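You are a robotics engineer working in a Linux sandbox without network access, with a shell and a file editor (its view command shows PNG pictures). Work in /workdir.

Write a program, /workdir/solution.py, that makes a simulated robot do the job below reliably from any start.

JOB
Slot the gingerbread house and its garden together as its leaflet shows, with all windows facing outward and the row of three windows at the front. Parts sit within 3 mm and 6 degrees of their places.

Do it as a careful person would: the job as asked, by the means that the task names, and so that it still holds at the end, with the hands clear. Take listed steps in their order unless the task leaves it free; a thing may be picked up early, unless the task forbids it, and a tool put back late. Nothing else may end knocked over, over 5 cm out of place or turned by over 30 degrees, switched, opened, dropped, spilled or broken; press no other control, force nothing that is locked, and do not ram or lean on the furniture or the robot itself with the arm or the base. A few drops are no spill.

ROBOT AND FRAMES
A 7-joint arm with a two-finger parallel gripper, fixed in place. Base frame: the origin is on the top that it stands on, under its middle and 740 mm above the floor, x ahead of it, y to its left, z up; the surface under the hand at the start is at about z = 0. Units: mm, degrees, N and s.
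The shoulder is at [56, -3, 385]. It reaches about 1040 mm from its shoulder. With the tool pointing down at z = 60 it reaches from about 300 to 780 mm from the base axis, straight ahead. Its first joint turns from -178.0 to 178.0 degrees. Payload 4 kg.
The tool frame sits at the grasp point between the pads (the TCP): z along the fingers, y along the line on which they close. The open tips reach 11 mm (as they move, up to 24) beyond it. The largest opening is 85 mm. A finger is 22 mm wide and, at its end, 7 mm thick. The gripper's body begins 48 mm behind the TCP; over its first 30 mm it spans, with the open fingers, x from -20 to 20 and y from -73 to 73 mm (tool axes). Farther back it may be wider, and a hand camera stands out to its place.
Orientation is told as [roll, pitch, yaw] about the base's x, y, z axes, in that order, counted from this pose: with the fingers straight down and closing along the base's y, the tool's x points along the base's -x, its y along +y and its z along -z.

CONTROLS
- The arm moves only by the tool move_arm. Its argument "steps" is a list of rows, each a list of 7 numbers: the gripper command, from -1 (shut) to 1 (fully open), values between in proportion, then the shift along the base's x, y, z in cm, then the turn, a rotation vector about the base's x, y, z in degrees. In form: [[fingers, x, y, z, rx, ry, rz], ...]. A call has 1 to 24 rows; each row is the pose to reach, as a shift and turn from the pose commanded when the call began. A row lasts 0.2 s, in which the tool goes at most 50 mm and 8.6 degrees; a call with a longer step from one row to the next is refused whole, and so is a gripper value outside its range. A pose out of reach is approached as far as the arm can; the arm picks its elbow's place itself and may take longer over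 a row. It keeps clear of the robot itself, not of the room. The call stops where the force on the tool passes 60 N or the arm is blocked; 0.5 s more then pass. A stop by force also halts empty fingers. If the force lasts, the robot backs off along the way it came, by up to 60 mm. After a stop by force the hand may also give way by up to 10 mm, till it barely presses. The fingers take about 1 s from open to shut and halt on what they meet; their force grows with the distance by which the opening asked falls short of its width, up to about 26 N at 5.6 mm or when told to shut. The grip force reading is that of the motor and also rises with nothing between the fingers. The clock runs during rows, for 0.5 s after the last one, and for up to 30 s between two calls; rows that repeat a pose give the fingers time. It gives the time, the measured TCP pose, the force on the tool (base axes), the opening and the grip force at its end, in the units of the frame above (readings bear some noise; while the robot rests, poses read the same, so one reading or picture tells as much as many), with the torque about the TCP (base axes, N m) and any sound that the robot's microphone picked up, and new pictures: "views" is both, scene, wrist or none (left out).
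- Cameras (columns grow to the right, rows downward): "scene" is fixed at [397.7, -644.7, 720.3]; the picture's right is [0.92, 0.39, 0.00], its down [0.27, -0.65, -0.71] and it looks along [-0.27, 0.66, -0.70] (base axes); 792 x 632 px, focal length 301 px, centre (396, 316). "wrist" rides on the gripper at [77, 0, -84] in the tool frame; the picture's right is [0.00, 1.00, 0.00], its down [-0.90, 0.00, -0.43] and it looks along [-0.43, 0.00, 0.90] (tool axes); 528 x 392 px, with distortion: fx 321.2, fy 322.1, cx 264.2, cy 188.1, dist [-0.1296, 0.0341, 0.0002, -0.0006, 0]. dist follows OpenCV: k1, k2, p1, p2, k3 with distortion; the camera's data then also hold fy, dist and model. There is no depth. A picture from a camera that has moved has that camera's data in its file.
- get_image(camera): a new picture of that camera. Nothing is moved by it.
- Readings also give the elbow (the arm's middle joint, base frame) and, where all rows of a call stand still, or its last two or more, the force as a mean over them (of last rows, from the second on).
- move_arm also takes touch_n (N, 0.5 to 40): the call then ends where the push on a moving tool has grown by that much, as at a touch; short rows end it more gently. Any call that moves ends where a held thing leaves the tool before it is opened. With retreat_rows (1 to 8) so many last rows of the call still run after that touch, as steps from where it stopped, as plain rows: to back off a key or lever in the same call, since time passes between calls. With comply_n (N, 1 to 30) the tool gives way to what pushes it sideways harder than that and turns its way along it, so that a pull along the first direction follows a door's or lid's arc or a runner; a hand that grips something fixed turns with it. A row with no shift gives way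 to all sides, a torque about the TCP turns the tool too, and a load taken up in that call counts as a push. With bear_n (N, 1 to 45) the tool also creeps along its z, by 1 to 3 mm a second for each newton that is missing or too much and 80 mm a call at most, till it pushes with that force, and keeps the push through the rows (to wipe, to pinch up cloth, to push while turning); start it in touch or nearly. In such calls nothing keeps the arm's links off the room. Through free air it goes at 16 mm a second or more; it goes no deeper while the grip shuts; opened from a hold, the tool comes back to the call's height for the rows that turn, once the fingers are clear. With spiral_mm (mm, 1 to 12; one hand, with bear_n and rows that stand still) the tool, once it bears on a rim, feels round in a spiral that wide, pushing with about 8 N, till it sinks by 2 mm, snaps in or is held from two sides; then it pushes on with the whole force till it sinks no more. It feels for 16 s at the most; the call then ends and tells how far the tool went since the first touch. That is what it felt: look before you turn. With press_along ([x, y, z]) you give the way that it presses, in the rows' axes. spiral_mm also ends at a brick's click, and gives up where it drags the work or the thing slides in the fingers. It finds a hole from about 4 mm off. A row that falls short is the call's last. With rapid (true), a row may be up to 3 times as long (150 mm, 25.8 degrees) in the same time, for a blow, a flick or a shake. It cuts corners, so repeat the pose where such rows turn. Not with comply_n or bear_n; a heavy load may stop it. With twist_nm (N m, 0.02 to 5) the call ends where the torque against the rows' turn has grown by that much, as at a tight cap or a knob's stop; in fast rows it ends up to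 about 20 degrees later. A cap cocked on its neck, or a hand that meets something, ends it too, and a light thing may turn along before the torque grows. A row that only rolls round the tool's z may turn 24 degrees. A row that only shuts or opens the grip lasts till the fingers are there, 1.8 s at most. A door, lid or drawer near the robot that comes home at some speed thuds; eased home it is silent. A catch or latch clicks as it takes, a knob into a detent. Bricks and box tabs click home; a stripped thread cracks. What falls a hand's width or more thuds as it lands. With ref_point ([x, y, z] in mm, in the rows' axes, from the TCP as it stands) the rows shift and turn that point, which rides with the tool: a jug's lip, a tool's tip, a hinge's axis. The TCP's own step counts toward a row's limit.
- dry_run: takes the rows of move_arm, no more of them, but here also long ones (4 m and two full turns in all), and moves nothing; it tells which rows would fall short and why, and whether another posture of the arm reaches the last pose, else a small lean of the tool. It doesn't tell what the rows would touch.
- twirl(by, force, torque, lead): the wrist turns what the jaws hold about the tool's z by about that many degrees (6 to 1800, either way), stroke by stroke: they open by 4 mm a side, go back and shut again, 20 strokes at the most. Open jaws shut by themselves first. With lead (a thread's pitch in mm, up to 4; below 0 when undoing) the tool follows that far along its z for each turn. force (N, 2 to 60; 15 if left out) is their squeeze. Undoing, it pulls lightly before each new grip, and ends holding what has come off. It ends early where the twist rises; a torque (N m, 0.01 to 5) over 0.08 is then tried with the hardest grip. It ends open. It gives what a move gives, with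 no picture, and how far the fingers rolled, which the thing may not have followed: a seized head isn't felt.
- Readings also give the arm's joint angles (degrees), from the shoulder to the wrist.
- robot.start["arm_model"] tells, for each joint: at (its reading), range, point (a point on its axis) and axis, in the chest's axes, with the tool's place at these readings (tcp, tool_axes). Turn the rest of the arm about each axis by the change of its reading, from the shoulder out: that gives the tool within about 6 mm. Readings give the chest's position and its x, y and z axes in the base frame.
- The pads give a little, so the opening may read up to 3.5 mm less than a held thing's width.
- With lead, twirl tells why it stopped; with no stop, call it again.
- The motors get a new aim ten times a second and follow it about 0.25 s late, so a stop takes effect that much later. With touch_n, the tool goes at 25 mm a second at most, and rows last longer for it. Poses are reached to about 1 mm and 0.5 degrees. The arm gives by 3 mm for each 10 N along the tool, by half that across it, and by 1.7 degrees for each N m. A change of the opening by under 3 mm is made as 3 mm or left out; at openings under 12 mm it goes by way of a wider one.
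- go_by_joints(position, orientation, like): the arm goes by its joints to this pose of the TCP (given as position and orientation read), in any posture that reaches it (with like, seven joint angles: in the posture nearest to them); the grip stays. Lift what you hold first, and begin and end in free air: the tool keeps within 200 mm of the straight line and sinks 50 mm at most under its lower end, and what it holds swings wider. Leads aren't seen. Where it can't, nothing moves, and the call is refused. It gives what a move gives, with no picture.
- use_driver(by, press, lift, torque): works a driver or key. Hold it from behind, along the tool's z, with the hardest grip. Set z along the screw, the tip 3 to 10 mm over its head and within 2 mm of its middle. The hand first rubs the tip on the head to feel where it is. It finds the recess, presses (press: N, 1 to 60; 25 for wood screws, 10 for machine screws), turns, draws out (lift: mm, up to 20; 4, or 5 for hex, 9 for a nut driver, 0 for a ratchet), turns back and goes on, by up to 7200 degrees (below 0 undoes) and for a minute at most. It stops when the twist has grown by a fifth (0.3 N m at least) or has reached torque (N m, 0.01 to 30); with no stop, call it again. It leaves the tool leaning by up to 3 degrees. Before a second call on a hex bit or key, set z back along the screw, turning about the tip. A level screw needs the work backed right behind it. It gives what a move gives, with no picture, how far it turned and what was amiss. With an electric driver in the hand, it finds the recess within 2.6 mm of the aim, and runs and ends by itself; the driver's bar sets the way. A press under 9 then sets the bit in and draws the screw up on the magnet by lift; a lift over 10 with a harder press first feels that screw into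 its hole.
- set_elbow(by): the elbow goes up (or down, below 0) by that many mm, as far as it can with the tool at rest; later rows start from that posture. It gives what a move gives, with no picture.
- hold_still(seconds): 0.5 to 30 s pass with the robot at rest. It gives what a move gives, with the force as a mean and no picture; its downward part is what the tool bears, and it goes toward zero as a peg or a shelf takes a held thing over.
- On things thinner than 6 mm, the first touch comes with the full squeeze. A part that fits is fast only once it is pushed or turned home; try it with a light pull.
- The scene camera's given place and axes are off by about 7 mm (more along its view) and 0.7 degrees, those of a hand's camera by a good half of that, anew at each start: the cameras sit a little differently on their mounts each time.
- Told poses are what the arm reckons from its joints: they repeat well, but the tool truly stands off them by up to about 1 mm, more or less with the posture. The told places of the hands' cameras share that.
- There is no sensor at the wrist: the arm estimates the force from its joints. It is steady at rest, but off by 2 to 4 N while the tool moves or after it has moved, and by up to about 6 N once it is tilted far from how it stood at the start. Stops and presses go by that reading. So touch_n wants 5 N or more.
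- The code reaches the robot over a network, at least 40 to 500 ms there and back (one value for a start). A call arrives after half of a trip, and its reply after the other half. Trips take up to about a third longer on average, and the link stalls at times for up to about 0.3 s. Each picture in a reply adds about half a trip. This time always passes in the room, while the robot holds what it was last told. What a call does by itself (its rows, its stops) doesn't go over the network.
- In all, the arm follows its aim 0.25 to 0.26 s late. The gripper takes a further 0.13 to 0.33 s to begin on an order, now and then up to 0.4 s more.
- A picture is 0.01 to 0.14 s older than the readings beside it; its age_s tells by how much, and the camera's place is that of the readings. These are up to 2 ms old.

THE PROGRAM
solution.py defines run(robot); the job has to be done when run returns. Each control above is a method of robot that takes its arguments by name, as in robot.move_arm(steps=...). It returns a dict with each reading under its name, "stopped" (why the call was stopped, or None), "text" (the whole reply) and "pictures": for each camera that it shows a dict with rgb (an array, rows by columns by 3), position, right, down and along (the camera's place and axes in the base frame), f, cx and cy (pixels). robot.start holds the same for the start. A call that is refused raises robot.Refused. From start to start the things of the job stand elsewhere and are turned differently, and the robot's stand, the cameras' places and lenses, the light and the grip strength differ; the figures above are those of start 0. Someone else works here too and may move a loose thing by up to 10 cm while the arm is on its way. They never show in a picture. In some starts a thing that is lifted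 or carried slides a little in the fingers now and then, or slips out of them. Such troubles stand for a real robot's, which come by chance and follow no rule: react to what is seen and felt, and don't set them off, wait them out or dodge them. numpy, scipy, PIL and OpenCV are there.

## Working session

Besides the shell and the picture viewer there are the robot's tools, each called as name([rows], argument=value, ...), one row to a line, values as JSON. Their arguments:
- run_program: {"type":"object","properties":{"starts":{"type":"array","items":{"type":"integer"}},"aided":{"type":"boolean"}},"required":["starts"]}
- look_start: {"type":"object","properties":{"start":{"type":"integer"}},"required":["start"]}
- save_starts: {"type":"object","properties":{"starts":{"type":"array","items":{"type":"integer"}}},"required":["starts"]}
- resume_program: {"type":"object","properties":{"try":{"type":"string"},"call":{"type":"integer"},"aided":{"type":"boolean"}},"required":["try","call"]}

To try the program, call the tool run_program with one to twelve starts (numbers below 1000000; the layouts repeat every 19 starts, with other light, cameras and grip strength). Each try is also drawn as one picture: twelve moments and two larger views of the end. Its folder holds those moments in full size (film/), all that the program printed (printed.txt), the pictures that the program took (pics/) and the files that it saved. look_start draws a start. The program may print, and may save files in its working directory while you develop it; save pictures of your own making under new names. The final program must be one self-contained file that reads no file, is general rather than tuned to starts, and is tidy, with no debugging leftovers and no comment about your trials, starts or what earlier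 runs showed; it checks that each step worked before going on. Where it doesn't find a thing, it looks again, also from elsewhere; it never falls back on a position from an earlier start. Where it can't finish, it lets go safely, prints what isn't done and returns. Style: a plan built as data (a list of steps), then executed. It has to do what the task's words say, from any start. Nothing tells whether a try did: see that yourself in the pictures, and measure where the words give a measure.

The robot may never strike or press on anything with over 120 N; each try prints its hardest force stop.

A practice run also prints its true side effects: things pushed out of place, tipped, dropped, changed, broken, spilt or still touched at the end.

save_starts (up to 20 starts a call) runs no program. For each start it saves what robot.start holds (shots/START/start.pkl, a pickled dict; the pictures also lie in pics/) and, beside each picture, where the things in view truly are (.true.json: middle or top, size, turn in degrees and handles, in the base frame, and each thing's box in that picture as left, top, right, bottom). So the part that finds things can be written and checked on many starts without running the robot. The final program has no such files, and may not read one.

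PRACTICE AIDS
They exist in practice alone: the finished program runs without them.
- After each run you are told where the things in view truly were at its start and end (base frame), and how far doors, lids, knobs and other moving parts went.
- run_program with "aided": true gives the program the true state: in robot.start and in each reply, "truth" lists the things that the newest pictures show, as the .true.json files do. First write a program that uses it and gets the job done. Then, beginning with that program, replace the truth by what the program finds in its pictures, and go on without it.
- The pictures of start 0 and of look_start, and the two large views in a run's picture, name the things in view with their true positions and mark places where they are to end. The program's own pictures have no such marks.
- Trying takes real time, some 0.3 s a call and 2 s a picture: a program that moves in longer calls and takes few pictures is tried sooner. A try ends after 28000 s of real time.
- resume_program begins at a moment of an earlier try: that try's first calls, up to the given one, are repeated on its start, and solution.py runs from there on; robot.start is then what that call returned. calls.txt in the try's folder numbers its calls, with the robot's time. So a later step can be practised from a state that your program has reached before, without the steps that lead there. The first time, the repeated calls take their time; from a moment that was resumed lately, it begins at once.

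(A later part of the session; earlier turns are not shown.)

```bash
cd /workdir; cat src/c_vision.py src/c_search.py
```

```text
# ---------------------------------------------------------------- vision

def colour_maps(rgb):
    """For each colour, how well each pixel agrees with it (0 to 1)."""
    hue, saturation, value = cv2.cvtColor(cv2.GaussianBlur(rgb.astype('f4') / 255, (0, 0), .6), cv2.COLOR_RGB2HSV).transpose(2, 0, 1)
    maps = []
    for hues, saturations, values in COLOURS.values():
        off = abs((hue - np.mean(hues) + 180) % 360 - 180) - (hues[1] - hues[0]) / 2
        error = (np.maximum(off, 0) / (3 + .6 / (saturation * value + .02))) ** 2
        error += ((saturation - np.clip(saturation, *saturations)) / .07) ** 2
        error += ((value - np.clip(value, *values)) / .07) ** 2
        maps.append(np.exp(-error / 2))
    return np.round(255 * np.array(maps)).astype('u1')


class View:
    """A picture from the hand's camera, with the tool's pose and the fingers as they were."""

    def __init__(self, reply, mount):
        picture = reply['pictures']['wrist']
        self.rgb = np.ascontiguousarray(picture['rgb'][..., :3], 'u1')
        self.size = np.array(self.rgb.shape[1::-1])
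        self.lens = np.array([[picture['f'], 0, picture['cx']], [0, picture['fy'], picture['cy']], [0, 0, 1]], float)
        self.distortion = np.array(picture['dist'], float)
        self.tool = tool_pose(reply)
        self.camera = self.tool @ mount
        self.maps = colour_maps(self.rgb)
        self.free = self._free_of_fingers(reply['width'])

    def _free_of_fingers(self, width):
        free = np.zeros(self.rgb.shape[:2], 'u1')
        free[4:-4, 4:-4] = 1
        for box in hand_boxes(width)[:8]:
            corners = apply(self.tool, list(product(*box.reshape(3, 2))))
            pairs = np.linspace(corners[:, None], corners[None], 4).reshape(-1, 3)
            cv2.fillConvexPoly(free, cv2.convexHull(np.round(self.project(pairs)).astype('i4')), 0)
        return free > 0

    def project(self, points):
        local = (points - self.camera[:3, 3]) @ self.camera[:3, :3]
        flat = local[..., :2] / np.maximum(local[..., 2:], 1e-3)
        square = np.minimum((flat ** 2).sum(-1, keepdims=True), 2)
        k1, k2, p1, p2, k3 = self.distortion
        flat = flat * (1 + square * (k1 + square * (k2 + square * k3)) + 2 * np.clip(flat, -2, 2) @ [[p2], [p1]])
        return (flat + square * [p2, p1]) * np.diag(self.lens)[:2] + self.lens[:2, 2]

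    def rays(self, pixels):
        flat = cv2.undistortPoints(np.array(pixels, float).reshape(-1, 1, 2), self.lens, self.distortion)[:, 0]
        return unit(np.c_[flat, np.ones(len(flat))]) @ self.camera[:3, :3].T

    def cell(self, pixels):
        columns_rows = np.clip(np.round(pixels), 0, self.size - 1).astype(int)
        return columns_rows[..., 1], columns_rows[..., 0]

    def shows(self, pixels):
        return self.free[self.cell(pixels)]

    def agreement(self, colour, pixels):
        return self.maps[(colour, *self.cell(pixels))] / np.float32(255)

    def trace(self, rays, scene):
        """What the rays would meet among the (shape, pose) pairs: distance, which pair, colour and normal."""
        eye, count = self.camera[:3, 3], len(rays)
        distance, which, colour, normal = np.full(count, np.inf), np.full(count, -1), np.full(count, UNKNOWN), 0 * rays
        for i, (shape, pose) in enumerate(scene):
            near = np.flatnonzero(norm(np.cross(rays, apply(pose, shape.middle) - eye)) < shape.radius)
            if len(near):
                reach, face = shape.trace(apply(inv(pose), eye), rays[near] @ pose[:3, :3])
                first = reach < distance[near]
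                near, face = near[first], face[first]
                distance[near], which[near], colour[near] = reach[first], i, shape.colour[face]
                normal[near] = shape.normal[face] @ pose[:3, :3].T
        return distance, which, colour, normal


@dataclass
class Fit:
    pose: np.ndarray
    edges: float = 0            # share of the edges due in the pictures that are there
    colours: float = 0          # share of the surface that has its colour
    count: int = 0              # edge points due in the pictures
    spread: np.ndarray = None   # covariance of the pose, in the thing's own axes

    @property
    def quality(self):
        return self.edges ** 1.5 * self.colours ** .5 * min(1, self.count / 16)


def due_edges(view, shape, pose, others):
    """Edge points that the picture should show.

    Gives their index, pixel and direction across; for both sides the colour and slope; and which way is outward.
    """
    eye = view.camera[:3, 3]
    facing = ((apply(inv(pose), eye) - shape.origin) * shape.normal).sum(1)[shape.beside] > 0
    normals, colours = shape.normal[shape.beside] @ pose[:3, :3].T, shape.colour[shape.beside]
    marked = (normals.prod(1).sum(1) < .82) | (colours[:, 0] != colours[:, 1]) | (shape.beside[:, 0] == shape.beside[:, 1])
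    points = apply(pose, shape.point)
    pixels = view.project(points)
    along = view.project(apply(pose, shape.point + shape.step)) - pixels
    index = np.flatnonzero(facing.any(1) & (marked | ~facing.all(1)) & (shape.rank < norm(along) / 3) & view.shows(pixels))
    index = index[np.argsort(shape.rank[index] / norm(along[index]))[:700]]
    if not len(index):
        return None
    pixels, across = pixels[index], unit(along[index]) @ [[0, -1], [1, 0]]
    sides = pixels + 1.3 * np.array([across, -across])
    rays = np.r_[unit(points[index] - eye), view.rays(sides)]
    distance, which, colour, normal = [a.reshape(3, len(index), *a.shape[1:]) for a in view.trace(rays, [(shape, pose)] + others)]
    colour, normal = np.where(colour[1:] == PIPING, UNKNOWN, colour[1:]), normal[1:]
    own = (colour == colours[index].T) & ((normal * normals[index].swapaxes(0, 1)).sum(2) > .9)
    crease = facing[index].all(1) & (shape.beside[index, 0] != shape.beside[index, 1])
    plain = np.where(crease, own.all(0), ((colour == colours[index].T) & facing[index].T).any(0))
    contrast = (colour[0] != colour[1]) | (normal.prod(0).sum(1) < .82)
    keep = plain & contrast & (distance[0] > norm(points[index] - eye) - .4) & view.shows(sides).all(0)
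    outward = (which[2] == 0) * 1. - (which[1] == 0)
    return (index[keep], pixels[keep], across[keep], colour[:, keep], normal[:, keep, 2], outward[keep]) if keep.any() else None


def find_edges(view, pixels, across, colour, upward, span):
    """The best few steps in the picture across each edge point: their offsets and how well they fit."""
    offsets = np.arange(-span - 2, span + 2.1, .5)
    line = pixels[:, None] + offsets[:, None] * across[:, None]
    lanes = [(line + k * (across @ [[0, 1], [-1, 0]])[:, None]).astype('f4') for k in (-.8, .8)]
    profile = np.mean([cv2.remap(view.rgb, lane, None, cv2.INTER_CUBIC, borderMode=cv2.BORDER_REPLICATE) for lane in lanes], 0)
    gradient = gaussian_filter1d(profile, 1.4, axis=1, order=1, mode='nearest') * 2
    strength = norm(gradient)
    before, here, after = strength[:, 3:-5], strength[:, 4:-4], strength[:, 5:-3]
    line, weight = line[:, 4:-4], here ** 2 / (here ** 2 + 8 ** 2) * (here > before) * (here >= after)
    for side, sign in ((0, 1), (1, -1)):
        known = (colour[side] != UNKNOWN)[:, None]
        expected = np.minimum(colour[side], colour[1 - side]) if not known.all() else colour[side]
        expected = np.where(known, colour[side][:, None], expected[:, None])
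        agreement = np.max([view.agreement(expected, line + sign * k * across[:, None]) for k in (1.5, 3)], 0)
        weight *= np.where(known, .06 + .94 * agreement, 1 - .6 * agreement)
    brighter = gradient[:, 4:-4].sum(2) * np.where(colour[0] == colour[1], np.round(upward[0] - upward[1]), 0)[:, None]
    weight *= np.where(brighter < 0, .15, 1) * (.4 + .6 * here / (here.max(1, keepdims=True) + 1e-6)) * view.shows(line)
    peak = offsets[4:-4] + .25 * np.clip((before - after) / np.minimum(before - 2 * here + after, -1e-6), -1, 1)
    best = np.argsort(-weight, 1)[:, :3]
    return np.take_along_axis(peak, best, 1), np.take_along_axis(weight, best, 1)


def colour_share(views, shape, pose, others):
    """How well the pictures show the shape's colours. A small patch of colour counts for more than its size."""
    points, colour = apply(pose, shape.spot[:600]), shape.colour[shape.spot_face[:600]]
    area, agreed = np.zeros((2, UNKNOWN))
    for view in views:
        sight, pixels = points - view.camera[:3, 3], view.project(points)
        distance, _, _, normal = view.trace(unit(sight), [(shape, pose)] + others)
        weight = view.shows(pixels) * (abs(distance - norm(sight)) < .1) * (normal * unit(sight)).sum(1) ** 2
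        area += np.bincount(colour, weight, UNKNOWN)
        agreed += np.bincount(colour, weight * view.agreement(colour, pixels), UNKNOWN)
    boost = (area + .15 * area.sum() + 1) ** -.5
    return float(agreed @ boost / (area @ boost + 1e-6))


def trim_contrast(view, shape, pose):
    """How many times brighter the picture is where the shape's front has its raised trim than beside it."""
    spots = shape.spot[shape.normal[shape.spot_face, 1] < -.9]
    green = view.rgb[view.cell(view.project(apply(pose, spots)))][:, 1]
    trim = spots[:, 1] < np.percentile(spots[:, 1], 80) - .2
    return np.median(green[trim]) / (np.median(green[~trim]) + 1)


def fit(views, shape, start, spread, others=(), spans=(8, 3), prior=None):
    """Move a shape till its edges lie on those in the pictures.

    spread is how far it may be from the prior pose (or the start): six deviations or a covariance, in its own axes.
    Wide spans (pixels) heed the outline alone. A seventh unknown lets blur widen or narrow it a little.
    """
    others, pose = list(others), start
    prior = start if prior is None else prior
    stiffness = np.eye(7) / .25 ** 2
    stiffness[:6, :6] = np.linalg.inv(covariance(spread))
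    for span in spans:
        found = []
        for view in views:
            due = due_edges(view, shape, pose, others)
            if due:
                index, pixels, across, colour, upward, outward = due
                slopes = [((view.project(apply(pose @ motion(d), shape.point[index])) - pixels) * across).sum(1) * 100
                          for d in np.eye(6) / 100]
                scale = view.lens[0, 0] / norm(apply(pose, shape.point[index]) - view.camera[:3, 3])
                shared = np.bincount(shape.edge[index])[shape.edge[index]] / 2 + .5
                variance = .2 ** 2 + shared * (.1 ** 2 + (.08 * scale) ** 2)
                found.append((np.column_stack(slopes + [outward]), variance, (.3 + (colour[0] != colour[1])) / shared ** .5,
                              *find_edges(view, pixels, across, colour, upward, span)))
        if not found:
            return Fit(start)
        slopes, variance, worth, offsets, weights = [np.concatenate(column) for column in zip(*found)]
        weights *= (slopes[:, 6:] != 0) | (span < 10)
        pull, step = stiffness @ np.r_[six_of(inv(pose) @ prior), 0], np.zeros(7)
        for width in np.geomspace(span / 2, .5, 14):
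            miss = offsets - (slopes @ step)[:, None]
            belief = weights / (1 + (miss / width) ** 2 / 3) ** 3
            belief /= belief.sum(1, keepdims=True) + .06
            information = slopes.T @ (slopes * (belief.sum(1) / variance)[:, None]) + stiffness
            step = np.linalg.solve(information, slopes.T @ ((belief * offsets).sum(1) / variance) + pull)
        pose = pose @ motion(step[:6])
    there = np.minimum(1, 3 * (weights * (abs(offsets - (slopes @ step)[:, None]) < 1.2)).max(1))
    return Fit(pose, float(np.average(there, weights=worth)), colour_share(views, shape, pose, others),
               len(there), np.linalg.inv(information)[:6, :6])


def hunt(views, shape, pose, spread, others, tries=16):
    """The best of many fits that begin here and there within the spread."""
    steps = np.random.default_rng(0).normal(size=(tries, 6)) * np.linspace(0, 1.2, tries)[:, None]
    return max((fit(views, shape, pose @ motion(np.linalg.cholesky(covariance(spread)) @ step), spread, others, (10, 4, 2), pose)
                for step in steps), key=lambda found: found.quality)


# ---------------------------------------------------------------- finding things

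def spin(points, yaws):
    """Points turned about the vertical, for many turns at once."""
    cos, sin = np.cos(np.radians(yaws)), np.sin(np.radians(yaws))
    x, y, z = np.moveaxis(points, -1, 0)
    return np.stack(np.broadcast_arrays(cos * x - sin * y, sin * x + cos * y, z), -1)


def place_of(pose):
    return np.r_[pose[:2, 3], heading(pose[:3, 0])]


class Finder:
    """Looks for a shape that rests in a given way, by its colours. A place is x, y and yaw.

    For each way of looking at the shape it keeps some points on it and some just outside its outline.
    """

    SIGHTS = np.concatenate([spin(np.array([np.sin(lean), 0, np.cos(lean)]), np.linspace(0, 360, count, endpoint=False))
                             for lean, count in ((0, 1), (.35, 6), (.7, 12), (1.05, 12))])
    INSIDE, OUTSIDE = 40, 24

    def __init__(self, shape, rest, floor=0, on_table=True):
        self.shape, self.rest, self.on_table = shape, rest, on_table
        self.random = np.random.default_rng(0)
        rim = self.random.permutation(len(shape.point))[:700]
        around = shape.point[rim] + ((5 if on_table else 2.5) + shape.radius / 80) * unit(shape.normal[shape.beside[rim]].sum(1))
        points = np.r_[shape.spot[:500], around]
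        colours = shape.colour[np.r_[shape.spot_face[:500], shape.beside[rim, 0]]]
        outside, above = np.arange(len(points)) >= len(points) - len(rim), apply(rest, points)[:, 2] > floor
        chosen = []
        for sight in self.SIGHTS @ rest[:3, :3]:
            distance = shape.trace(points + 500 * sight, np.tile(-sight, (len(points), 1)))[0]
            seen = np.flatnonzero(~outside & above & (abs(distance - 500) < .1))
            chance = np.bincount(colours[seen])[colours[seen]] ** -.4 * (shape.normal[shape.spot_face[seen]] @ sight) ** 2
            chosen.append(np.r_[self.random.choice(seen, self.INSIDE, p=chance / chance.sum()),
                                np.resize(np.flatnonzero(outside & above & (distance == np.inf)), self.OUTSIDE)])
        self.points, self.colour = apply(rest, points)[np.array(chosen)].astype('f4'), colours[np.array(chosen)]
        self.middle = apply(rest, shape.middle)

    def likeness(self, views, places):
        """How well the pictures suit each place: the shape's own colours within its outline, others around it."""
        origins, inside = at_height(places[:, :2], 0), np.arange(self.INSIDE + self.OUTSIDE) < self.INSIDE
        groups = np.c_[inside, ~inside].astype('f4')
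        agreed, counted = np.zeros((2, len(places), 2))
        for view in views:
            near = np.flatnonzero((abs(view.project(origins + self.middle[2] * Z) / view.size - .5) < .55).all(1))
            sight = ((spin(view.camera[:3, 3] - origins[near], -places[near, 2]) - self.middle) @ self.SIGHTS.T).argmax(1)
            pixels = view.project(spin(self.points[sight], places[near, 2:]) + origins[near, None])
            shown, agreement = view.shows(pixels), abs(~inside - view.agreement(self.colour[sight], pixels))
            if self.on_table:
                table = view.agreement(COLOUR_INDEX['table'], pixels[:, ~inside])
                agreement[:, ~inside] = np.maximum(table, .25 * agreement[:, ~inside])
            agreed[near] += (agreement * shown) @ groups
            counted[near] += shown @ groups
        return (((agreed + 1.5) / (counted + 6)) ** (.6, .9 if self.on_table else .35)).prod(1)

    def guesses(self, view, allowed):
        """Likely places from one picture, found by putting points of the shape on pixels of their colour."""
        points, colours = self.points[:, :self.INSIDE].reshape(-1, 3), self.colour[:, :self.INSIDE].ravel()
        places, eye = [np.zeros((0, 3))], view.camera[:3, 3]
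        to_table = cv2.distanceTransform((view.maps[COLOUR_INDEX['table']] < 128).astype('u1'), cv2.DIST_L2, 3)
        usable = view.free & ((to_table < self.shape.radius * view.lens[0, 0] / eye[2]) | (not self.on_table))
        for colour in np.unique(colours):
            mask = (view.maps[colour] > 127) & usable
            if mask.any():
                _, blobs, stats, _ = cv2.connectedComponentsWithStats(mask.astype('u1'))
                chance = (stats[blobs[mask], cv2.CC_STAT_AREA] + 10.) ** -.6
                count = int(min(8 * chance.sum() + 1, 2500))
                rays = view.rays(self.random.choice(np.argwhere(mask)[:, ::-1], count, p=chance / chance.sum()))
                yaws = self.random.uniform(-180, 180, count)
                anchors = spin(self.random.choice(points[colours == colour], count), yaws)
                spots = eye + rays * (anchors[:, 2:] - eye[2]) / np.minimum(rays[:, 2:], -.05) - anchors
                places.append(np.c_[spots[:, :2], yaws])
        places = np.concatenate(places)
        return self.sift([view], places[allowed(places[:, :2])], 20)

    def sift(self, views, places, count):
        """The best of these places, no two of them alike."""
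        places, best = places[np.argsort(-self.likeness(views, places))], []
        while len(places) and len(best) < count:
            best.append(places[0])
            apart, turned = norm(places[:, :2] - places[0, :2]), abs((places[:, 2] - places[0, 2] + 180) % 360 - 180)
            places = places[(apart > 8 + self.shape.radius / 4) | ((turned > 40) & (not self.shape.round))]
        return np.reshape(best, (-1, 3))

    def best(self, views, places, keep, roam=1.):
        """The likeliest poses at or around these places."""
        size = roam * np.array([2 + self.shape.radius / 15] * 2 + [12])
        for count, scale in ((40, 1), (30, .7), (20, .5), (12, .3), (10, .2), (10, .1)):
            places = self.sift(views, places, count)
            places = np.concatenate([places] + [places + self.random.normal(size=places.shape) * size * scale for _ in range(14)])
        return [shift(x, y, 0) @ turn(yaw * Z) @ self.rest for x, y, yaw in self.sift(views, places, keep)]
```

```bash
cd /workdir; cat src/d_parts.py src/e_arm.py src/f_room.py
```

```text
# ---------------------------------------------------------------- the parts and the plan

@dataclass(eq=False)
class Hold:
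    """A way to hold a part, in the part's own axes."""
    point: tuple            # where the lowest corners of the pads come
    across: np.ndarray      # the line on which the fingers close
    width: float
    bite: float             # how far the opening asked lies under the width: little, since biscuits dent
    tilts: range = range(-40, 51, 10)
    play: float = 8         # how much wider the fingers are opened

    @property
    def opening(self):
        return self.width + self.play

    def grasp(self, side, tilt):
        """The tool's pose on the part. With a tilt above 0 the camera goes down."""
        lean = frame((0, 0, 0), side * np.cross(Z, self.across), -Z) @ turn(-tilt * Y)
        return shift(self.point) @ shift(11 * abs(np.sin(np.radians(tilt))) * Z) @ lean @ shift(-fingertip(self.width) * Z)


@dataclass
class Kind:
    holds: list = field(default_factory=list)
    likeness: int = 1       # in how many turns about its upright axis it looks the same
    holder: str = None      # what it stands in, if not on the table
    trims: tuple = ()       # where only the trim tells its front from its back: the kinds that share its outline


def by_faces(height, x=0, **options):
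    return Hold((x, 0, height), Y, 8, .7, **options)


WALLS = ('back_wall', 'front_wall')
KINDS = dict(
    base=Kind(), rack=Kind(), strip=Kind(likeness=2), leaflet=Kind(),
    bay=Kind([Hold((0, 0, 35), Y, 20, .9), Hold((0, 0, 35), X, 38, .9)], trims=('bay',)),
    door=Kind([by_faces(46)], 1, 'rack', ('door',)),
    gable=Kind([by_faces(143)], 2, 'rack'),
    back_wall=Kind([by_faces(86)], 1, 'rack', WALLS),
    front_wall=Kind([by_faces(86)], 1, 'rack', WALLS),
    roof=Kind([Hold((0, -5, 10.5), X, 32, .9)]),
    stack=Kind([Hold((0, 0, 13), X, 27, .9), Hold((0, 0, 15), Y, 31, .9)], 2),
    pot=Kind([Hold((0, 0, 16), X, 12, .8)], 16),
    trunk=Kind([by_faces(49)], 2, 'rack'),
    crown=Kind([by_faces(29, 18)], 2, 'rack'),
    railing=Kind([by_faces(22, tilts=range(-10, 21, 10))], 2, 'rack'),
    pillar_box=Kind([Hold((0, 0, 31), X, 23.4, 1.3)], 16),
    lamp=Kind([Hold((0, 0, 79), X, 20.5, 3.5, range(-20, 21, 10), 10)], 16, 'strip'),
)

# Where things can stand in their holders, and how high these reach.
SLOTS = dict(rack=[shift(x, y, RACK_FLOOR) @ turn(yaw * Z) for yaw in (0, 180) for y in GROOVES for x in range(-140, 141, 4)],
             strip=[shift(x, 0, RACK_FLOOR) for x in STRIP_HOLES])


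@dataclass
class Step:
    """One part to put in. Its seat is told on the base, whose front is towards -y; the rest is told from the seat."""
    name: str
    kind: str
    seat: np.ndarray
    hosts: tuple = ()       # the earlier parts that carry it; without any, the base does
    marks: tuple = (14.3, 7.5)      # heights: the gate, where it is lined up, then those where its entry is checked
    way: tuple = ((0, 0, 45),)    # the points by which it comes to the gate
    span: float = 10        # how far its tabs or slots reach along x
    lean: float = 0         # how far it leans to the front as it goes in
    snug: float = 0         # if it sticks in its seat: the height below which it is in, to be pressed home from above

    @property
    def approach(self):
        return self.way + ((0, 0, self.marks[0]),)

    @property
    def leaning(self):
        return shift(11.5 * Z) @ turn(self.lean * X) @ shift(-11.5 * Z)


def on_base(x, y, z, yaw=0):
    return shift(x, y, z) @ turn(yaw * Z)


def wall_step(name, kind, yaw):
    return Step(name, kind, on_base(0, 39, BASE_TOP, yaw) @ shift(-48 * Y), GABLES, (52.5, 44, 27, 19),
                ((0, -8, 140), (0, -4, 66)), 54)


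def roof_step(name, yaw):
    seat = on_base(0, 39, 12.5, yaw) @ shift(0, -30.65, 139.25) @ turn(SLOPE * X)
    return Step(name, 'roof', seat, GABLES, way=((0, -4, 45),), span=54)


def railing_step(name, x):
    """A railing goes in leaning a little, which keeps the hand off the eaves."""
    return Step(name, 'railing', on_base(x, -97, 12.5), way=((0, -12, 60), (0, -2, 26)), span=15, lean=2.5)


GABLES = ('left gable', 'right gable')
PLAN = [
    Step('bay window', 'bay', on_base(-21, -25.5, 12), span=19),
    Step('door', 'door', on_base(26, -19.5, 12.5)),
    Step('left gable', 'gable', on_base(-54, 39, 12.5, 90), way=((0, 0, 75),), span=25),
    Step('right gable', 'gable', on_base(54, 39, 12.5, 90), way=((0, 0, 75),), span=25),
    wall_step('back wall', 'back_wall', 180),
    wall_step('front wall', 'front_wall', 0),
    roof_step('back roof', 180),
    roof_step('front roof', 0),
    Step('left stack', 'stack', on_base(-54, 39, 177.6), ('left gable',), (16.5, 9.5), span=6),
    Step('right stack', 'stack', on_base(54, 39, 177.6), ('right gable',), (16.5, 9.5), span=6),
    Step('left pot', 'pot', on_base(-54, 39, 195.6), ('left stack',), (13.5, 6), span=0),
    Step('right pot', 'pot', on_base(54, 39, 195.6), ('right stack',), (13.5, 6), span=0),
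    Step('trunk', 'trunk', on_base(-82, -59, 12), way=((-20, -20, 70), (0, 0, 34))),
    Step('crown', 'crown', on_base(-82, -59, 35.3, 90), ('trunk',), (55, 46, 22, 14), ((-15, 0, 75),), 4),
    railing_step('left railing', -20),
    railing_step('right railing', 48),
    Step('pillar box', 'pillar_box', on_base(94, -93, 12), span=0),
    Step('lamp post', 'lamp', on_base(100, -51, 12), span=0, snug=10),
]


# ---------------------------------------------------------------- the arm

FULL_OPENING = 85.2
MAST = np.array([-65, 120])     # it stands on the robot's foot


class Trouble(Exception):
    """Something didn't go as planned."""


class Linkage:
    """The arm with its elbow held up. A posture is: swing, lean, bend, twist, wrist and roll."""

    LOW = np.array([-165, -60, 14, -130, 10, -168])
    HIGH = np.array([118, 110, 143, 130, 112, 168])

    def __init__(self, start):
        model = start['arm_model']
        points = np.array(list(model['point']) + [model['tcp']]) @ np.array(start['chest axes']) + start['chest position']
        self.shoulder = np.r_[points[0, :2], points[1, 2]]
        self.upper, self.fore, self.hand = norm(points[[3, 5, 7]] - points[[1, 3, 5]])

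    def posture(self, tool):
        wrist = apply(tool, -self.hand * Z) - self.shoulder
        cosine = (wrist @ wrist - self.upper ** 2 - self.fore ** 2) / (2 * self.upper * self.fore)
        bend = np.arccos(np.clip(cosine, -1, 1))
        lean = angle(wrist, Z) - heading((self.upper + self.fore * np.cos(bend), self.fore * np.sin(bend)))
        forearm = turn(heading(wrist) * Z) @ turn((lean + np.degrees(bend)) * Y)
        rest = forearm[:3, :3].T @ tool[:3, :3]
        return np.array([heading(wrist), lean, np.degrees(bend), heading(rest[:, 2]), angle(rest[:, 2], Z),
                         heading(rest[2] * [1, -1, 0])])

    def elbow(self, posture):
        """The elbow's pose, with z along the forearm."""
        swing, lean, bend = posture[:3]
        return shift(self.shoulder) @ turn(swing * Z) @ turn(lean * Y) @ shift(self.upper * Z) @ turn(bend * Y)

    def tool(self, posture):
        twist, wrist, roll = posture[3:]
        return (self.elbow(posture) @ shift(self.fore * Z) @ turn(twist * Z) @ turn(wrist * Y) @ turn((roll + 180) * Z)
                @ shift(self.hand * Z))

    def strain(self, tool):
        """What speaks against a pose: joints near their ends, or the arm near the mast."""
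        posture = self.posture(tool)
        to_mast = norm(apply(tool, [0 * Z, -self.hand * Z])[:, :2] - MAST).min()
        margin = np.r_[np.minimum(posture - self.LOW, self.HIGH - posture), to_mast - 215]
        if margin.min() < 0:
            return np.inf
        return (np.maximum(1 - margin / (25, 10, 12, 70, 15, 10, 60), 0) ** 2).sum() * 4 + abs(posture[5]) / 200

    def nearest(self, tool):
        """The pose itself, or one near it if it is out of reach."""
        return self.tool(np.clip(self.posture(tool), self.LOW, self.HIGH))

    def sweep(self, a, b, pace):
        """Poses from a to b along which every joint turns evenly, by so many degrees at the most."""
        first, last = self.posture(a), self.posture(b)
        count = int((abs(last - first) / (1, 1, 1, 2, 2, 3)).max() / pace) + 1
        return [self.tool(posture) for posture in np.linspace(first, last, count + 1)[1:-1]] + [b]


class Arm:
    """Moves the tool by poses, and keeps the last reply."""

    def __init__(self, robot):
        self.robot, self.reply = robot, robot.start
        self.linkage = Linkage(robot.start)
        self.aim, self.opening = self.pose, FULL_OPENING

    @property
    def pose(self):
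        return tool_pose(self.reply)

    def follow(self, poses, speed=1., hold=0, opening=None, look=False, **options):
        """Go through the poses in straight lines. Returns whether nothing stopped the arm."""
        self.opening = self.opening if opening is None else min(opening, FULL_OPENING)
        rows = [self.aim]
        for pose in poses:
            start, way = rows[-1], six_of(inv(rows[-1]) @ pose)
            count = int(max(norm(way[:3]) / 45, norm(way[3:]) / 8) / speed) + 1
            rows += [blend(start, pose, k / count) for k in range(1, count + 1)]
        rows = rows[1:] + rows[-1:] * hold
        for first in range(0, len(rows), 20):
            batch = rows[first:first + 20]
            steps = [[2 * self.opening / FULL_OPENING - 1, *(row - self.aim)[:3, 3] / 10, *six_of(row @ inv(self.aim))[3:]]
                     for row in batch]
            if look and first + 20 >= len(rows):
                options['views'] = 'wrist'
            self.reply = self.robot.move_arm(steps=np.array(steps).tolist(), **options)
            if not self._arrived(batch[-1]):
                return False
        return True

    def swing(self, goal):
        """Go by the joints, which keeps the elbow up. Returns whether nothing stopped the arm."""
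        for pose in self.linkage.sweep(self.aim, goal, 45):
            swing, lean, bend, twist, wrist, roll = self.linkage.posture(pose)
            orientation = Rotation.from_matrix((pose @ inv(TOOL_DOWN))[:3, :3]).as_euler('xyz', degrees=True)
            try:
                self.reply = self.robot.go_by_joints(position=pose[:3, 3].tolist(), orientation=orientation.tolist(),
                                                     like=[swing, lean, 0, bend, -twist, wrist, -roll])
                arrived = self._arrived(pose)
            except self.robot.Refused:
                arrived = self.follow(self.linkage.sweep(self.aim, pose, 3), speed=.7)
            if not arrived:
                return False
        return True

    def _arrived(self, pose):
        arrived = not self.reply['stopped'] and norm((self.pose - pose)[:3, 3]) < 6
        self.aim = pose if arrived else self.pose
        return arrived


# ---------------------------------------------------------------- the room

@dataclass(eq=False)
class Thing:
    kind: str
    pose: np.ndarray
    holder: 'Thing' = None      # the rack, strip or base that it stands in
    lost: bool = False

    @property
    def shape(self):
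        return SHAPES[self.kind]

    @property
    def middle(self):
        return apply(self.pose, self.shape.middle)


class Room:
    """The things as last seen, and what room they leave the arm."""

    TALLEST = 290

    def __init__(self, linkage):
        self.linkage, self.things = linkage, []
        self.floor = self.TALLEST       # nothing unknown reaches above this

    def all(self, kind):
        return [thing for thing in self.things if thing.kind == kind]

    def riders(self, holder):
        return [thing for thing in self.things if thing.holder is holder]

    def scene(self, *without):
        return [(thing.shape, thing.pose) for thing in self.things if thing not in without]

    def move(self, thing, pose):
        """Note a thing's new pose; what stands in it goes along."""
        for rider in self.riders(thing):
            rider.pose = pose @ inv(thing.pose) @ rider.pose
        thing.pose = pose

    def vacant(self, spots, *without):
        """Which of these spots on the table no known thing covers."""
        free = np.ones(len(spots), bool)
        for shape, pose in self.scene(*without):
            local = apply(inv(pose), at_height(spots, 0))[:, :2]
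            free &= norm(local - np.clip(local, shape.low[:2], shape.high[:2])) > 3
        return free

    def blocks(self, points):
        """Whether a known thing lies across the line through these points."""
        return any(shape.trace(apply(inv(pose), points[0]), (points[-1:] - points[0]) @ pose[:3, :3])[0][0] < 1
                   for shape, pose in self.scene())

    def gaps(self, tools, opening, reach, part=None, grasp=None):
        """For each piece of the arm, and the part if it is held so, the least gap at these poses; reach at the most."""
        cloud = np.concatenate([np.zeros((0, 3))] + [apply(pose, shape.cloud) for shape, pose in self.scene(part)])
        forearm = np.array([(-60, 60, -60, 60, 0, self.linkage.fore)])
        gaps = []
        for tool in tools:
            pieces = [(tool, hand_boxes(opening)), (self.linkage.elbow(self.linkage.posture(tool)), forearm)]
            if grasp is not None:
                pieces.append((tool @ inv(grasp), np.c_[part.shape.low, part.shape.high].reshape(1, 6)))
            gaps.append(np.concatenate([self._gaps(cloud, pose, boxes, reach) for pose, boxes in pieces]))
        return np.min(gaps, 0)

    def _gaps(self, cloud, pose, boxes, reach):
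        low, high = boxes[:, ::2], boxes[:, 1::2]
        middle, half = apply(pose, (low + high) / 2), (high - low) / 2 @ abs(pose[:3, :3]).T
        near = cloud[cloud[:, 2] > (middle - half)[:, 2].min() - reach]
        near = apply(inv(pose), near)
        near = near[((near > low.min(0) - reach) & (near < high.max(0) + reach)).all(1), None]
        gaps = norm(np.maximum(np.maximum(low - near, near - high), 0)).min(0, initial=reach)
        return np.minimum(gaps, (middle - half)[:, 2] - self.floor)

    def way_over(self, start, goal, opening, part=None, grasp=None):
        """Poses above the start and the goal between which the arm can swing freely."""
        for height in np.arange(min(start[2, 3], goal[2, 3]), 700, 30):
            ends = [self.linkage.nearest(shift(0, 0, max(0, height - pose[2, 3])) @ pose) for pose in (start, goal)]
            if all(self.gaps([tool], opening, 25, part, grasp).min() >= 25 for tool in ends + self.linkage.sweep(*ends, 2.5)):
                return ends
        raise Trouble('there is no free way for the arm')


@dataclass
class Route:
    """The way by which the tool comes down to a part or its seat."""
    room: Room
    part: Thing
    grasp: np.ndarray
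    opening: float
    tools: list     # from above to the end

    @cached_property
    def strain(self):
        return max(self.room.linkage.strain(tool) for tool in (self.tools[0], self.tools[-1]))

    @cached_property
    def crowding(self):
        above = [shift(height * Z) @ self.tools[0] for height in (30, 60, 100, 150)]
        gaps = self.room.gaps(self.tools + above, self.opening, 12, self.part)
        return np.inf if gaps.min() < .7 else (1 - gaps / 12) ** 2 @ np.linspace(2, 8, len(gaps))


@dataclass
class Handling:
    """How to bring a part to its seat."""
    cost: float
    part: Thing = None
    hold: Hold = None
    turned: np.ndarray = None   # the turn that leaves the part looking the same and suits its seat
    grasp: np.ndarray = None    # the tool's pose on the part so turned


HOVER = 65      # how far above its grasp the tool stops to look


def plan_handling(room, part, place, seat, approach=((0, 0, 40),)):
    """The best way to hold a part both at the place where it stands and at its seat."""
    kind, options = KINDS[part.kind], []
    turns = [turn(yaw * Z) for yaw in np.arange(kind.likeness) * 360 / kind.likeness]
    sides = (1, -1) if kind.likeness < 3 else (1,)
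    for hold, side, tilt in [(hold, *way) for hold in kind.holds for way in product(sides, hold.tilts)]:
        grasp, opening = hold.grasp(side, tilt), hold.opening
        picks = [Route(room, part, turned @ grasp, opening, [place @ shift(h * Z) @ turned @ grasp for h in (HOVER, 30, 0)])
                 for turned in turns]
        drops = [Route(room, part, turned @ grasp, opening, [seat @ shift(h) @ turned @ grasp for h in approach + (0 * Z,)])
                 for turned in turns]
        awkward = (tilt / (22 if tilt > 0 else 16)) ** 2 + kind.holds.index(hold)
        options += [(awkward + pick.strain + drop.strain, hold, pick, drop) for pick, drop in product(picks, drops)]
    best = Handling(np.inf)
    for cost, hold, pick, drop in sorted(options, key=lambda option: option[0]):
        if cost < best.cost and cost + pick.crowding < best.cost and cost + pick.crowding + drop.crowding < best.cost:
            best = Handling(cost + pick.crowding + drop.crowding, part, hold, pick.grasp @ inv(drop.grasp), drop.grasp)
    return best
```

```bash
cd /workdir; cat src/g_scout.py
```

```text
# ---------------------------------------------------------------- looking round

def camera_pose(target, distance, bearing, dip):
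    """A camera that looks at a point, along this bearing and so far below the level."""
    return shift(target) @ turn(bearing * Z) @ turn(dip * Y) @ frame((0, 0, 0), Y, X) @ shift(-distance * Z)


LEANING = 3.5       # a thing that is tilted by more than this leans on something


def rest_of(kind):
    return shift(RACK_FLOOR * Z) if KINDS[kind].holder else np.eye(4)


def upright(kind, pose):
    """The nearest pose in which a thing of this kind stands as it should."""
    x, y, yaw = place_of(pose)
    return shift(x, y, 0) @ turn(yaw * Z) @ rest_of(kind)


@cache
def finder_for(kind):
    return Finder(SHAPES[kind], rest_of(kind), RACK_TOP * bool(KINDS[kind].holder), not KINDS[kind].holder)


def slots_in(holder_kind, pose):
    return np.array([place_of(pose @ slot) for slot in SLOTS[holder_kind]])


class Scout:
    """Carries the hand's camera about, and keeps the room up to date."""

    def __init__(self, robot):
        self.arm = Arm(robot)
        self.room = Room(self.arm.linkage)
        self.mount = told_mount(robot.start)
        self.base = self.held = self.grasp = None

    def move(self, poses, **options):
        if not (self.arm.follow(poses, **options) or self.arm.follow(poses, **options)):
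            raise Trouble(f"the arm didn't get there ({self.arm.reply['stopped']})")

    def travel(self, goal):
        """Go up, swing over and come down to a pose. An arm that is stopped backs off and tries again."""
        arm = self.arm
        for _ in range(3):
            first, last = self.room.way_over(arm.aim, goal, arm.opening, self.held, self.grasp)
            if arm.follow([first], speed=.7) and arm.swing(last) and arm.follow([goal], speed=.7, hold=1, look=True):
                return
            away = 50 * unit(arm.aim[:2, 3] - MAST) * (arm.aim[2, 3] > Room.TALLEST)
            arm.follow([shift(*away, 40) @ arm.aim], speed=.3)
        raise Trouble("the arm doesn't get through")

    def view(self):
        if 'wrist' not in self.arm.reply.get('pictures', ()):
            self.arm.follow([], hold=1, look=True)
        return View(self.arm.reply, self.mount)

    def look_at(self, target, distance, bearings=range(0, 360, 90), dip=65):
        """Take a picture of a point, along one of these bearings as nearly as the arm and the room allow."""
        linkage, options = self.arm.linkage, []
        now = linkage.posture(self.arm.aim)
        for bearing, aside, steeper, farther in product(bearings, range(-60, 61, 20), (0, -10, 10, 20), (0, 50, 100)):
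            camera = camera_pose(target, distance + farther, bearing + aside, dip + steeper)
            cost = (aside / 25) ** 2 + (steeper / 8) ** 2 + (farther / 40) ** 2 + linkage.strain(camera @ inv(self.mount))
            options.append((cost + abs(linkage.posture(camera @ inv(self.mount)) - now).max() / 100, camera))
        for cost, camera in sorted(options, key=lambda option: option[0]):
            tool = camera @ inv(self.mount)
            sight = np.linspace(camera[:3, 3], target, 12)[:-3]
            if (cost < np.inf and tool[2, 3] > 150 and not self.room.blocks(sight)
                    and self.room.gaps([tool], self.arm.opening, 30, self.held, self.grasp).min() >= 30):
                with suppress(Trouble):
                    self.travel(tool)
                break
        return self.view()

    def look_down(self, azimuth, radius):
        return self.look_at(apply(turn(azimuth * Z), radius * X), 490, [azimuth + 180], 90)

    def survey(self):
        """Find the base, learn how the camera sits on the hand, and find everything else."""
        self.move([shift(max(0, Room.TALLEST + 80 - self.arm.aim[2, 3]) * Z) @ self.arm.aim], opening=0, hold=2)
        self.find_base()
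        views = self.look_round()
        self.calibrate(views)
        for _ in range(2):
            found = self.search('leaflet', views)
            if found and found[0].quality > .3:
                self.room.things.append(Thing('leaflet', found[0].pose))
        self.room.floor = 0
        wanted = ['rack', 'strip'] + [step.kind for step in PLAN]
        for kind in sorted(wanted, key=lambda kind: -SHAPES[kind].radius - 1000 * (kind in SLOTS)):
            pose = self.identify(kind, views)
            if pose is None:
                views += self.look_round(18)
                pose = self.identify(kind, views)
            if pose is None:
                raise Trouble(f"a {kind.replace('_', ' ')} is nowhere to be seen")
            self.room.things.append(Thing(kind, pose, self.holder_of(kind)))

    def find_base(self):
        first = heading(self.arm.aim[:3, 3])
        for radius, aside in product((430, 650), (40, 0, -40, 80, -80, 120, -120)):
            found = self.search('base', [self.look_down(min(first + aside, 90), radius)])
            if found and found[0].quality > .3:
                middle = found[0].pose[:3, 3]
                found = self.search('base', [self.look_down(heading(middle), norm(middle))])
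                if found and found[0].quality > .5 and found[0].count > 250:
                    self.base = Thing('base', found[0].pose)
                    self.room.things.append(self.base)
                    return
        raise Trouble('the base is nowhere to be seen')

    def look_round(self, aside=0):
        """Pictures of the table around the base: from above, and at a slant from all sides."""
        azimuth, front = heading(self.base.pose[:3, 3]) + aside, heading(self.base.pose[:3, 1]) + aside
        views = [self.look_down(turned, 420) for turned in np.linspace(min(azimuth + 60, 92), azimuth - 80, 5)]
        views += [self.look_down(turned, 690) for turned in np.linspace(azimuth - 50, min(azimuth + 54, 108), 5)]
        views += [self.look_at(apply(self.base.pose, (x, 90, 90)), 480, [front + turned], 52)
                  for x, turned in ((220, 0), (-330, 0), (-380, 45))]
        return views + [self.look_at(self.base.middle, 490, [azimuth + turned], dip)
                        for turned, dip in ((130, 56), (80, 90), (30, 58), (-30, 90), (-90, 56))]

    def calibrate(self, views):
        """Correct the camera's place on the hand, so that all pictures show the base in one place on the table."""
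        for spans in ((20, 10, 4), (4, 2)):
            fits = [fit([view], self.base.shape, self.base.pose, (9, 9, 9, 2, 2, 2), spans=spans) for view in views]
            sightings = [(view.tool, inv(view.camera) @ found.pose,
                          inv(np.linalg.cholesky(found.spread + np.diag((.3, .3, .3, .1, .1, .06)) ** 2)))
                         for view, found in zip(views, fits) if found.quality > .5 and found.count > 200]

            def misses(change):
                base, mount = self.base.pose @ motion(change[6:]), self.mount @ motion(change[:6])
                return np.concatenate([weight @ six_of(inv(base) @ tool @ mount @ seen) for tool, seen, weight in sightings]
                                      + [change[:6] / (6, 6, 6, 1, 1, 1), base[2, [0, 1, 3]] / (.003, .003, .7)])

            change = least_squares(misses, np.zeros(12), loss='soft_l1', f_scale=2).x
            self.mount, self.base.pose = self.mount @ motion(change[:6]), upright('base', self.base.pose @ motion(change[6:]))
            for view in views:
                view.camera = view.tool @ self.mount

    def holder_of(self, kind):
        return next(iter(self.room.all(KINDS[kind].holder)), None)

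    def settle(self, kind, pose, views, *without, doubt=8, prior=None):
        """Fit a thing that stands about there to the pictures that show it best."""
        shape, points = SHAPES[kind], apply(pose, SHAPES[kind].spot[:40])
        views = sorted(views, key=lambda view: -view.shows(view.project(points)).mean() / norm(view.camera[:3, 3] - points[0]))
        leans = angle(pose[:3, 2], Z) > LEANING
        sway = (.35, 3 if leans else .4, .2) if KINDS[kind].holds else (1, .3, .3)
        return fit(views[:4], shape, pose if leans else upright(kind, pose), (doubt, doubt, *sway, max(doubt, 2)),
                   self.room.scene(*without), (6, 3, 2) if shape.radius < 150 else (20, 10, 4, 3), prior)

    def search(self, kind, views, *without):
        """Fits for a thing of this kind that isn't known yet, the likeliest first."""
        finder, holder = finder_for(kind), self.holder_of(kind)

        def allowed(spots):
            return self.room.vacant(spots, holder, *without) & (norm(spots) < 1000)

        if holder:
            places = slots_in(holder.kind, holder.pose)
            poses = finder.best(views, places[allowed(places[:, :2])], 6, .2)
        else:
            poses = finder.best(views, np.concatenate([finder.guesses(view, allowed) for view in views]), 4)
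        if kind in ('base', 'rack'):
            poses = [pose @ turn(yaw * Z) @ shift(aside * Y) for pose in poses[:2] for yaw in (0, 90, 180, 270)
                     for aside in ((0, -18, 18) if kind == 'rack' else (0,))]
        fits = [self.settle(kind, pose, views, *without) for pose in poses]
        contents = [name for name in KINDS if KINDS[name].holder == kind]

        def promise(found):
            filled = [finder_for(name).likeness(views, slots_in(kind, found.pose)).max() for name in contents]
            return (found.quality + .1) * finder.likeness(views, place_of(found.pose)[None])[0] * np.mean(filled or 1) ** 3

        return sorted((found for found in fits if allowed(found.pose[None, :2, 3])[0]), key=promise, reverse=True)

    def identify(self, kind, views, *without):
        """The pose of a thing of this kind, or None. What isn't plain from the pictures gets a closer look."""
        for found in self.search(kind, views, *without):
            if found.quality > (.2 if kind == 'rack' else .58):
                return found.pose
            if found.quality > .2:
                view = self.look_at(apply(found.pose, SHAPES[kind].middle), 280 + SHAPES[kind].radius)
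                found = self.settle(kind, found.pose, [view], *without)
                if found.quality > .5:
                    return found.pose
        return None

    def track(self, thing, view, doubt=8, prior=None):
        """Bring a thing's pose up to date from a picture. Returns whether it is where it was."""
        if thing.holder is self.base:
            found = fit([view], thing.shape, thing.pose, (.7, 1, .7, 1, .5, 1), self.room.scene(thing), (6, 3, 2), prior)
        else:
            found = self.settle(thing.kind, thing.pose, [view], thing, doubt=doubt, prior=prior)
            if found.quality < .5 and KINDS[thing.kind].holder == 'rack' and prior is None:
                leaning = [self.settle(thing.kind, upright(thing.kind, thing.pose) @ shift(.7 * Z) @ turn(lean * X), [view], thing)
                           for lean in (-9, 9)]
                found = max(found, *leaning, key=lambda other: other.quality + .2 * (other is found))
        if found.quality > .4:
            self.room.move(thing, found.pose)
        return found.quality > .4

    def relocate(self, thing, views):
        """Search the pictures for a thing that has been moved. Returns whether it was found."""
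        pose = self.identify(thing.kind, views, thing, *self.room.riders(thing))
        if pose is not None:
            self.room.move(thing, pose)
            thing.lost = False
        return pose is not None

    def find_again(self, thing):
        """Look for a thing that isn't where it was: first nearby, then all over the table."""
        views, first = [], heading(thing.middle) + 180
        thing.holder, thing.lost = self.holder_of(thing.kind), True
        for turned in (0, 100, 200):
            views.append(self.look_at(thing.middle, 350 + thing.shape.radius, [first + turned], 75))
            if self.relocate(thing, views):
                return
        views += self.look_round()
        if thing.holder:
            self.relocate(thing.holder, views)
        if not self.relocate(thing, views):
            raise Trouble(f"a {thing.kind.replace('_', ' ')} is nowhere to be seen")
```

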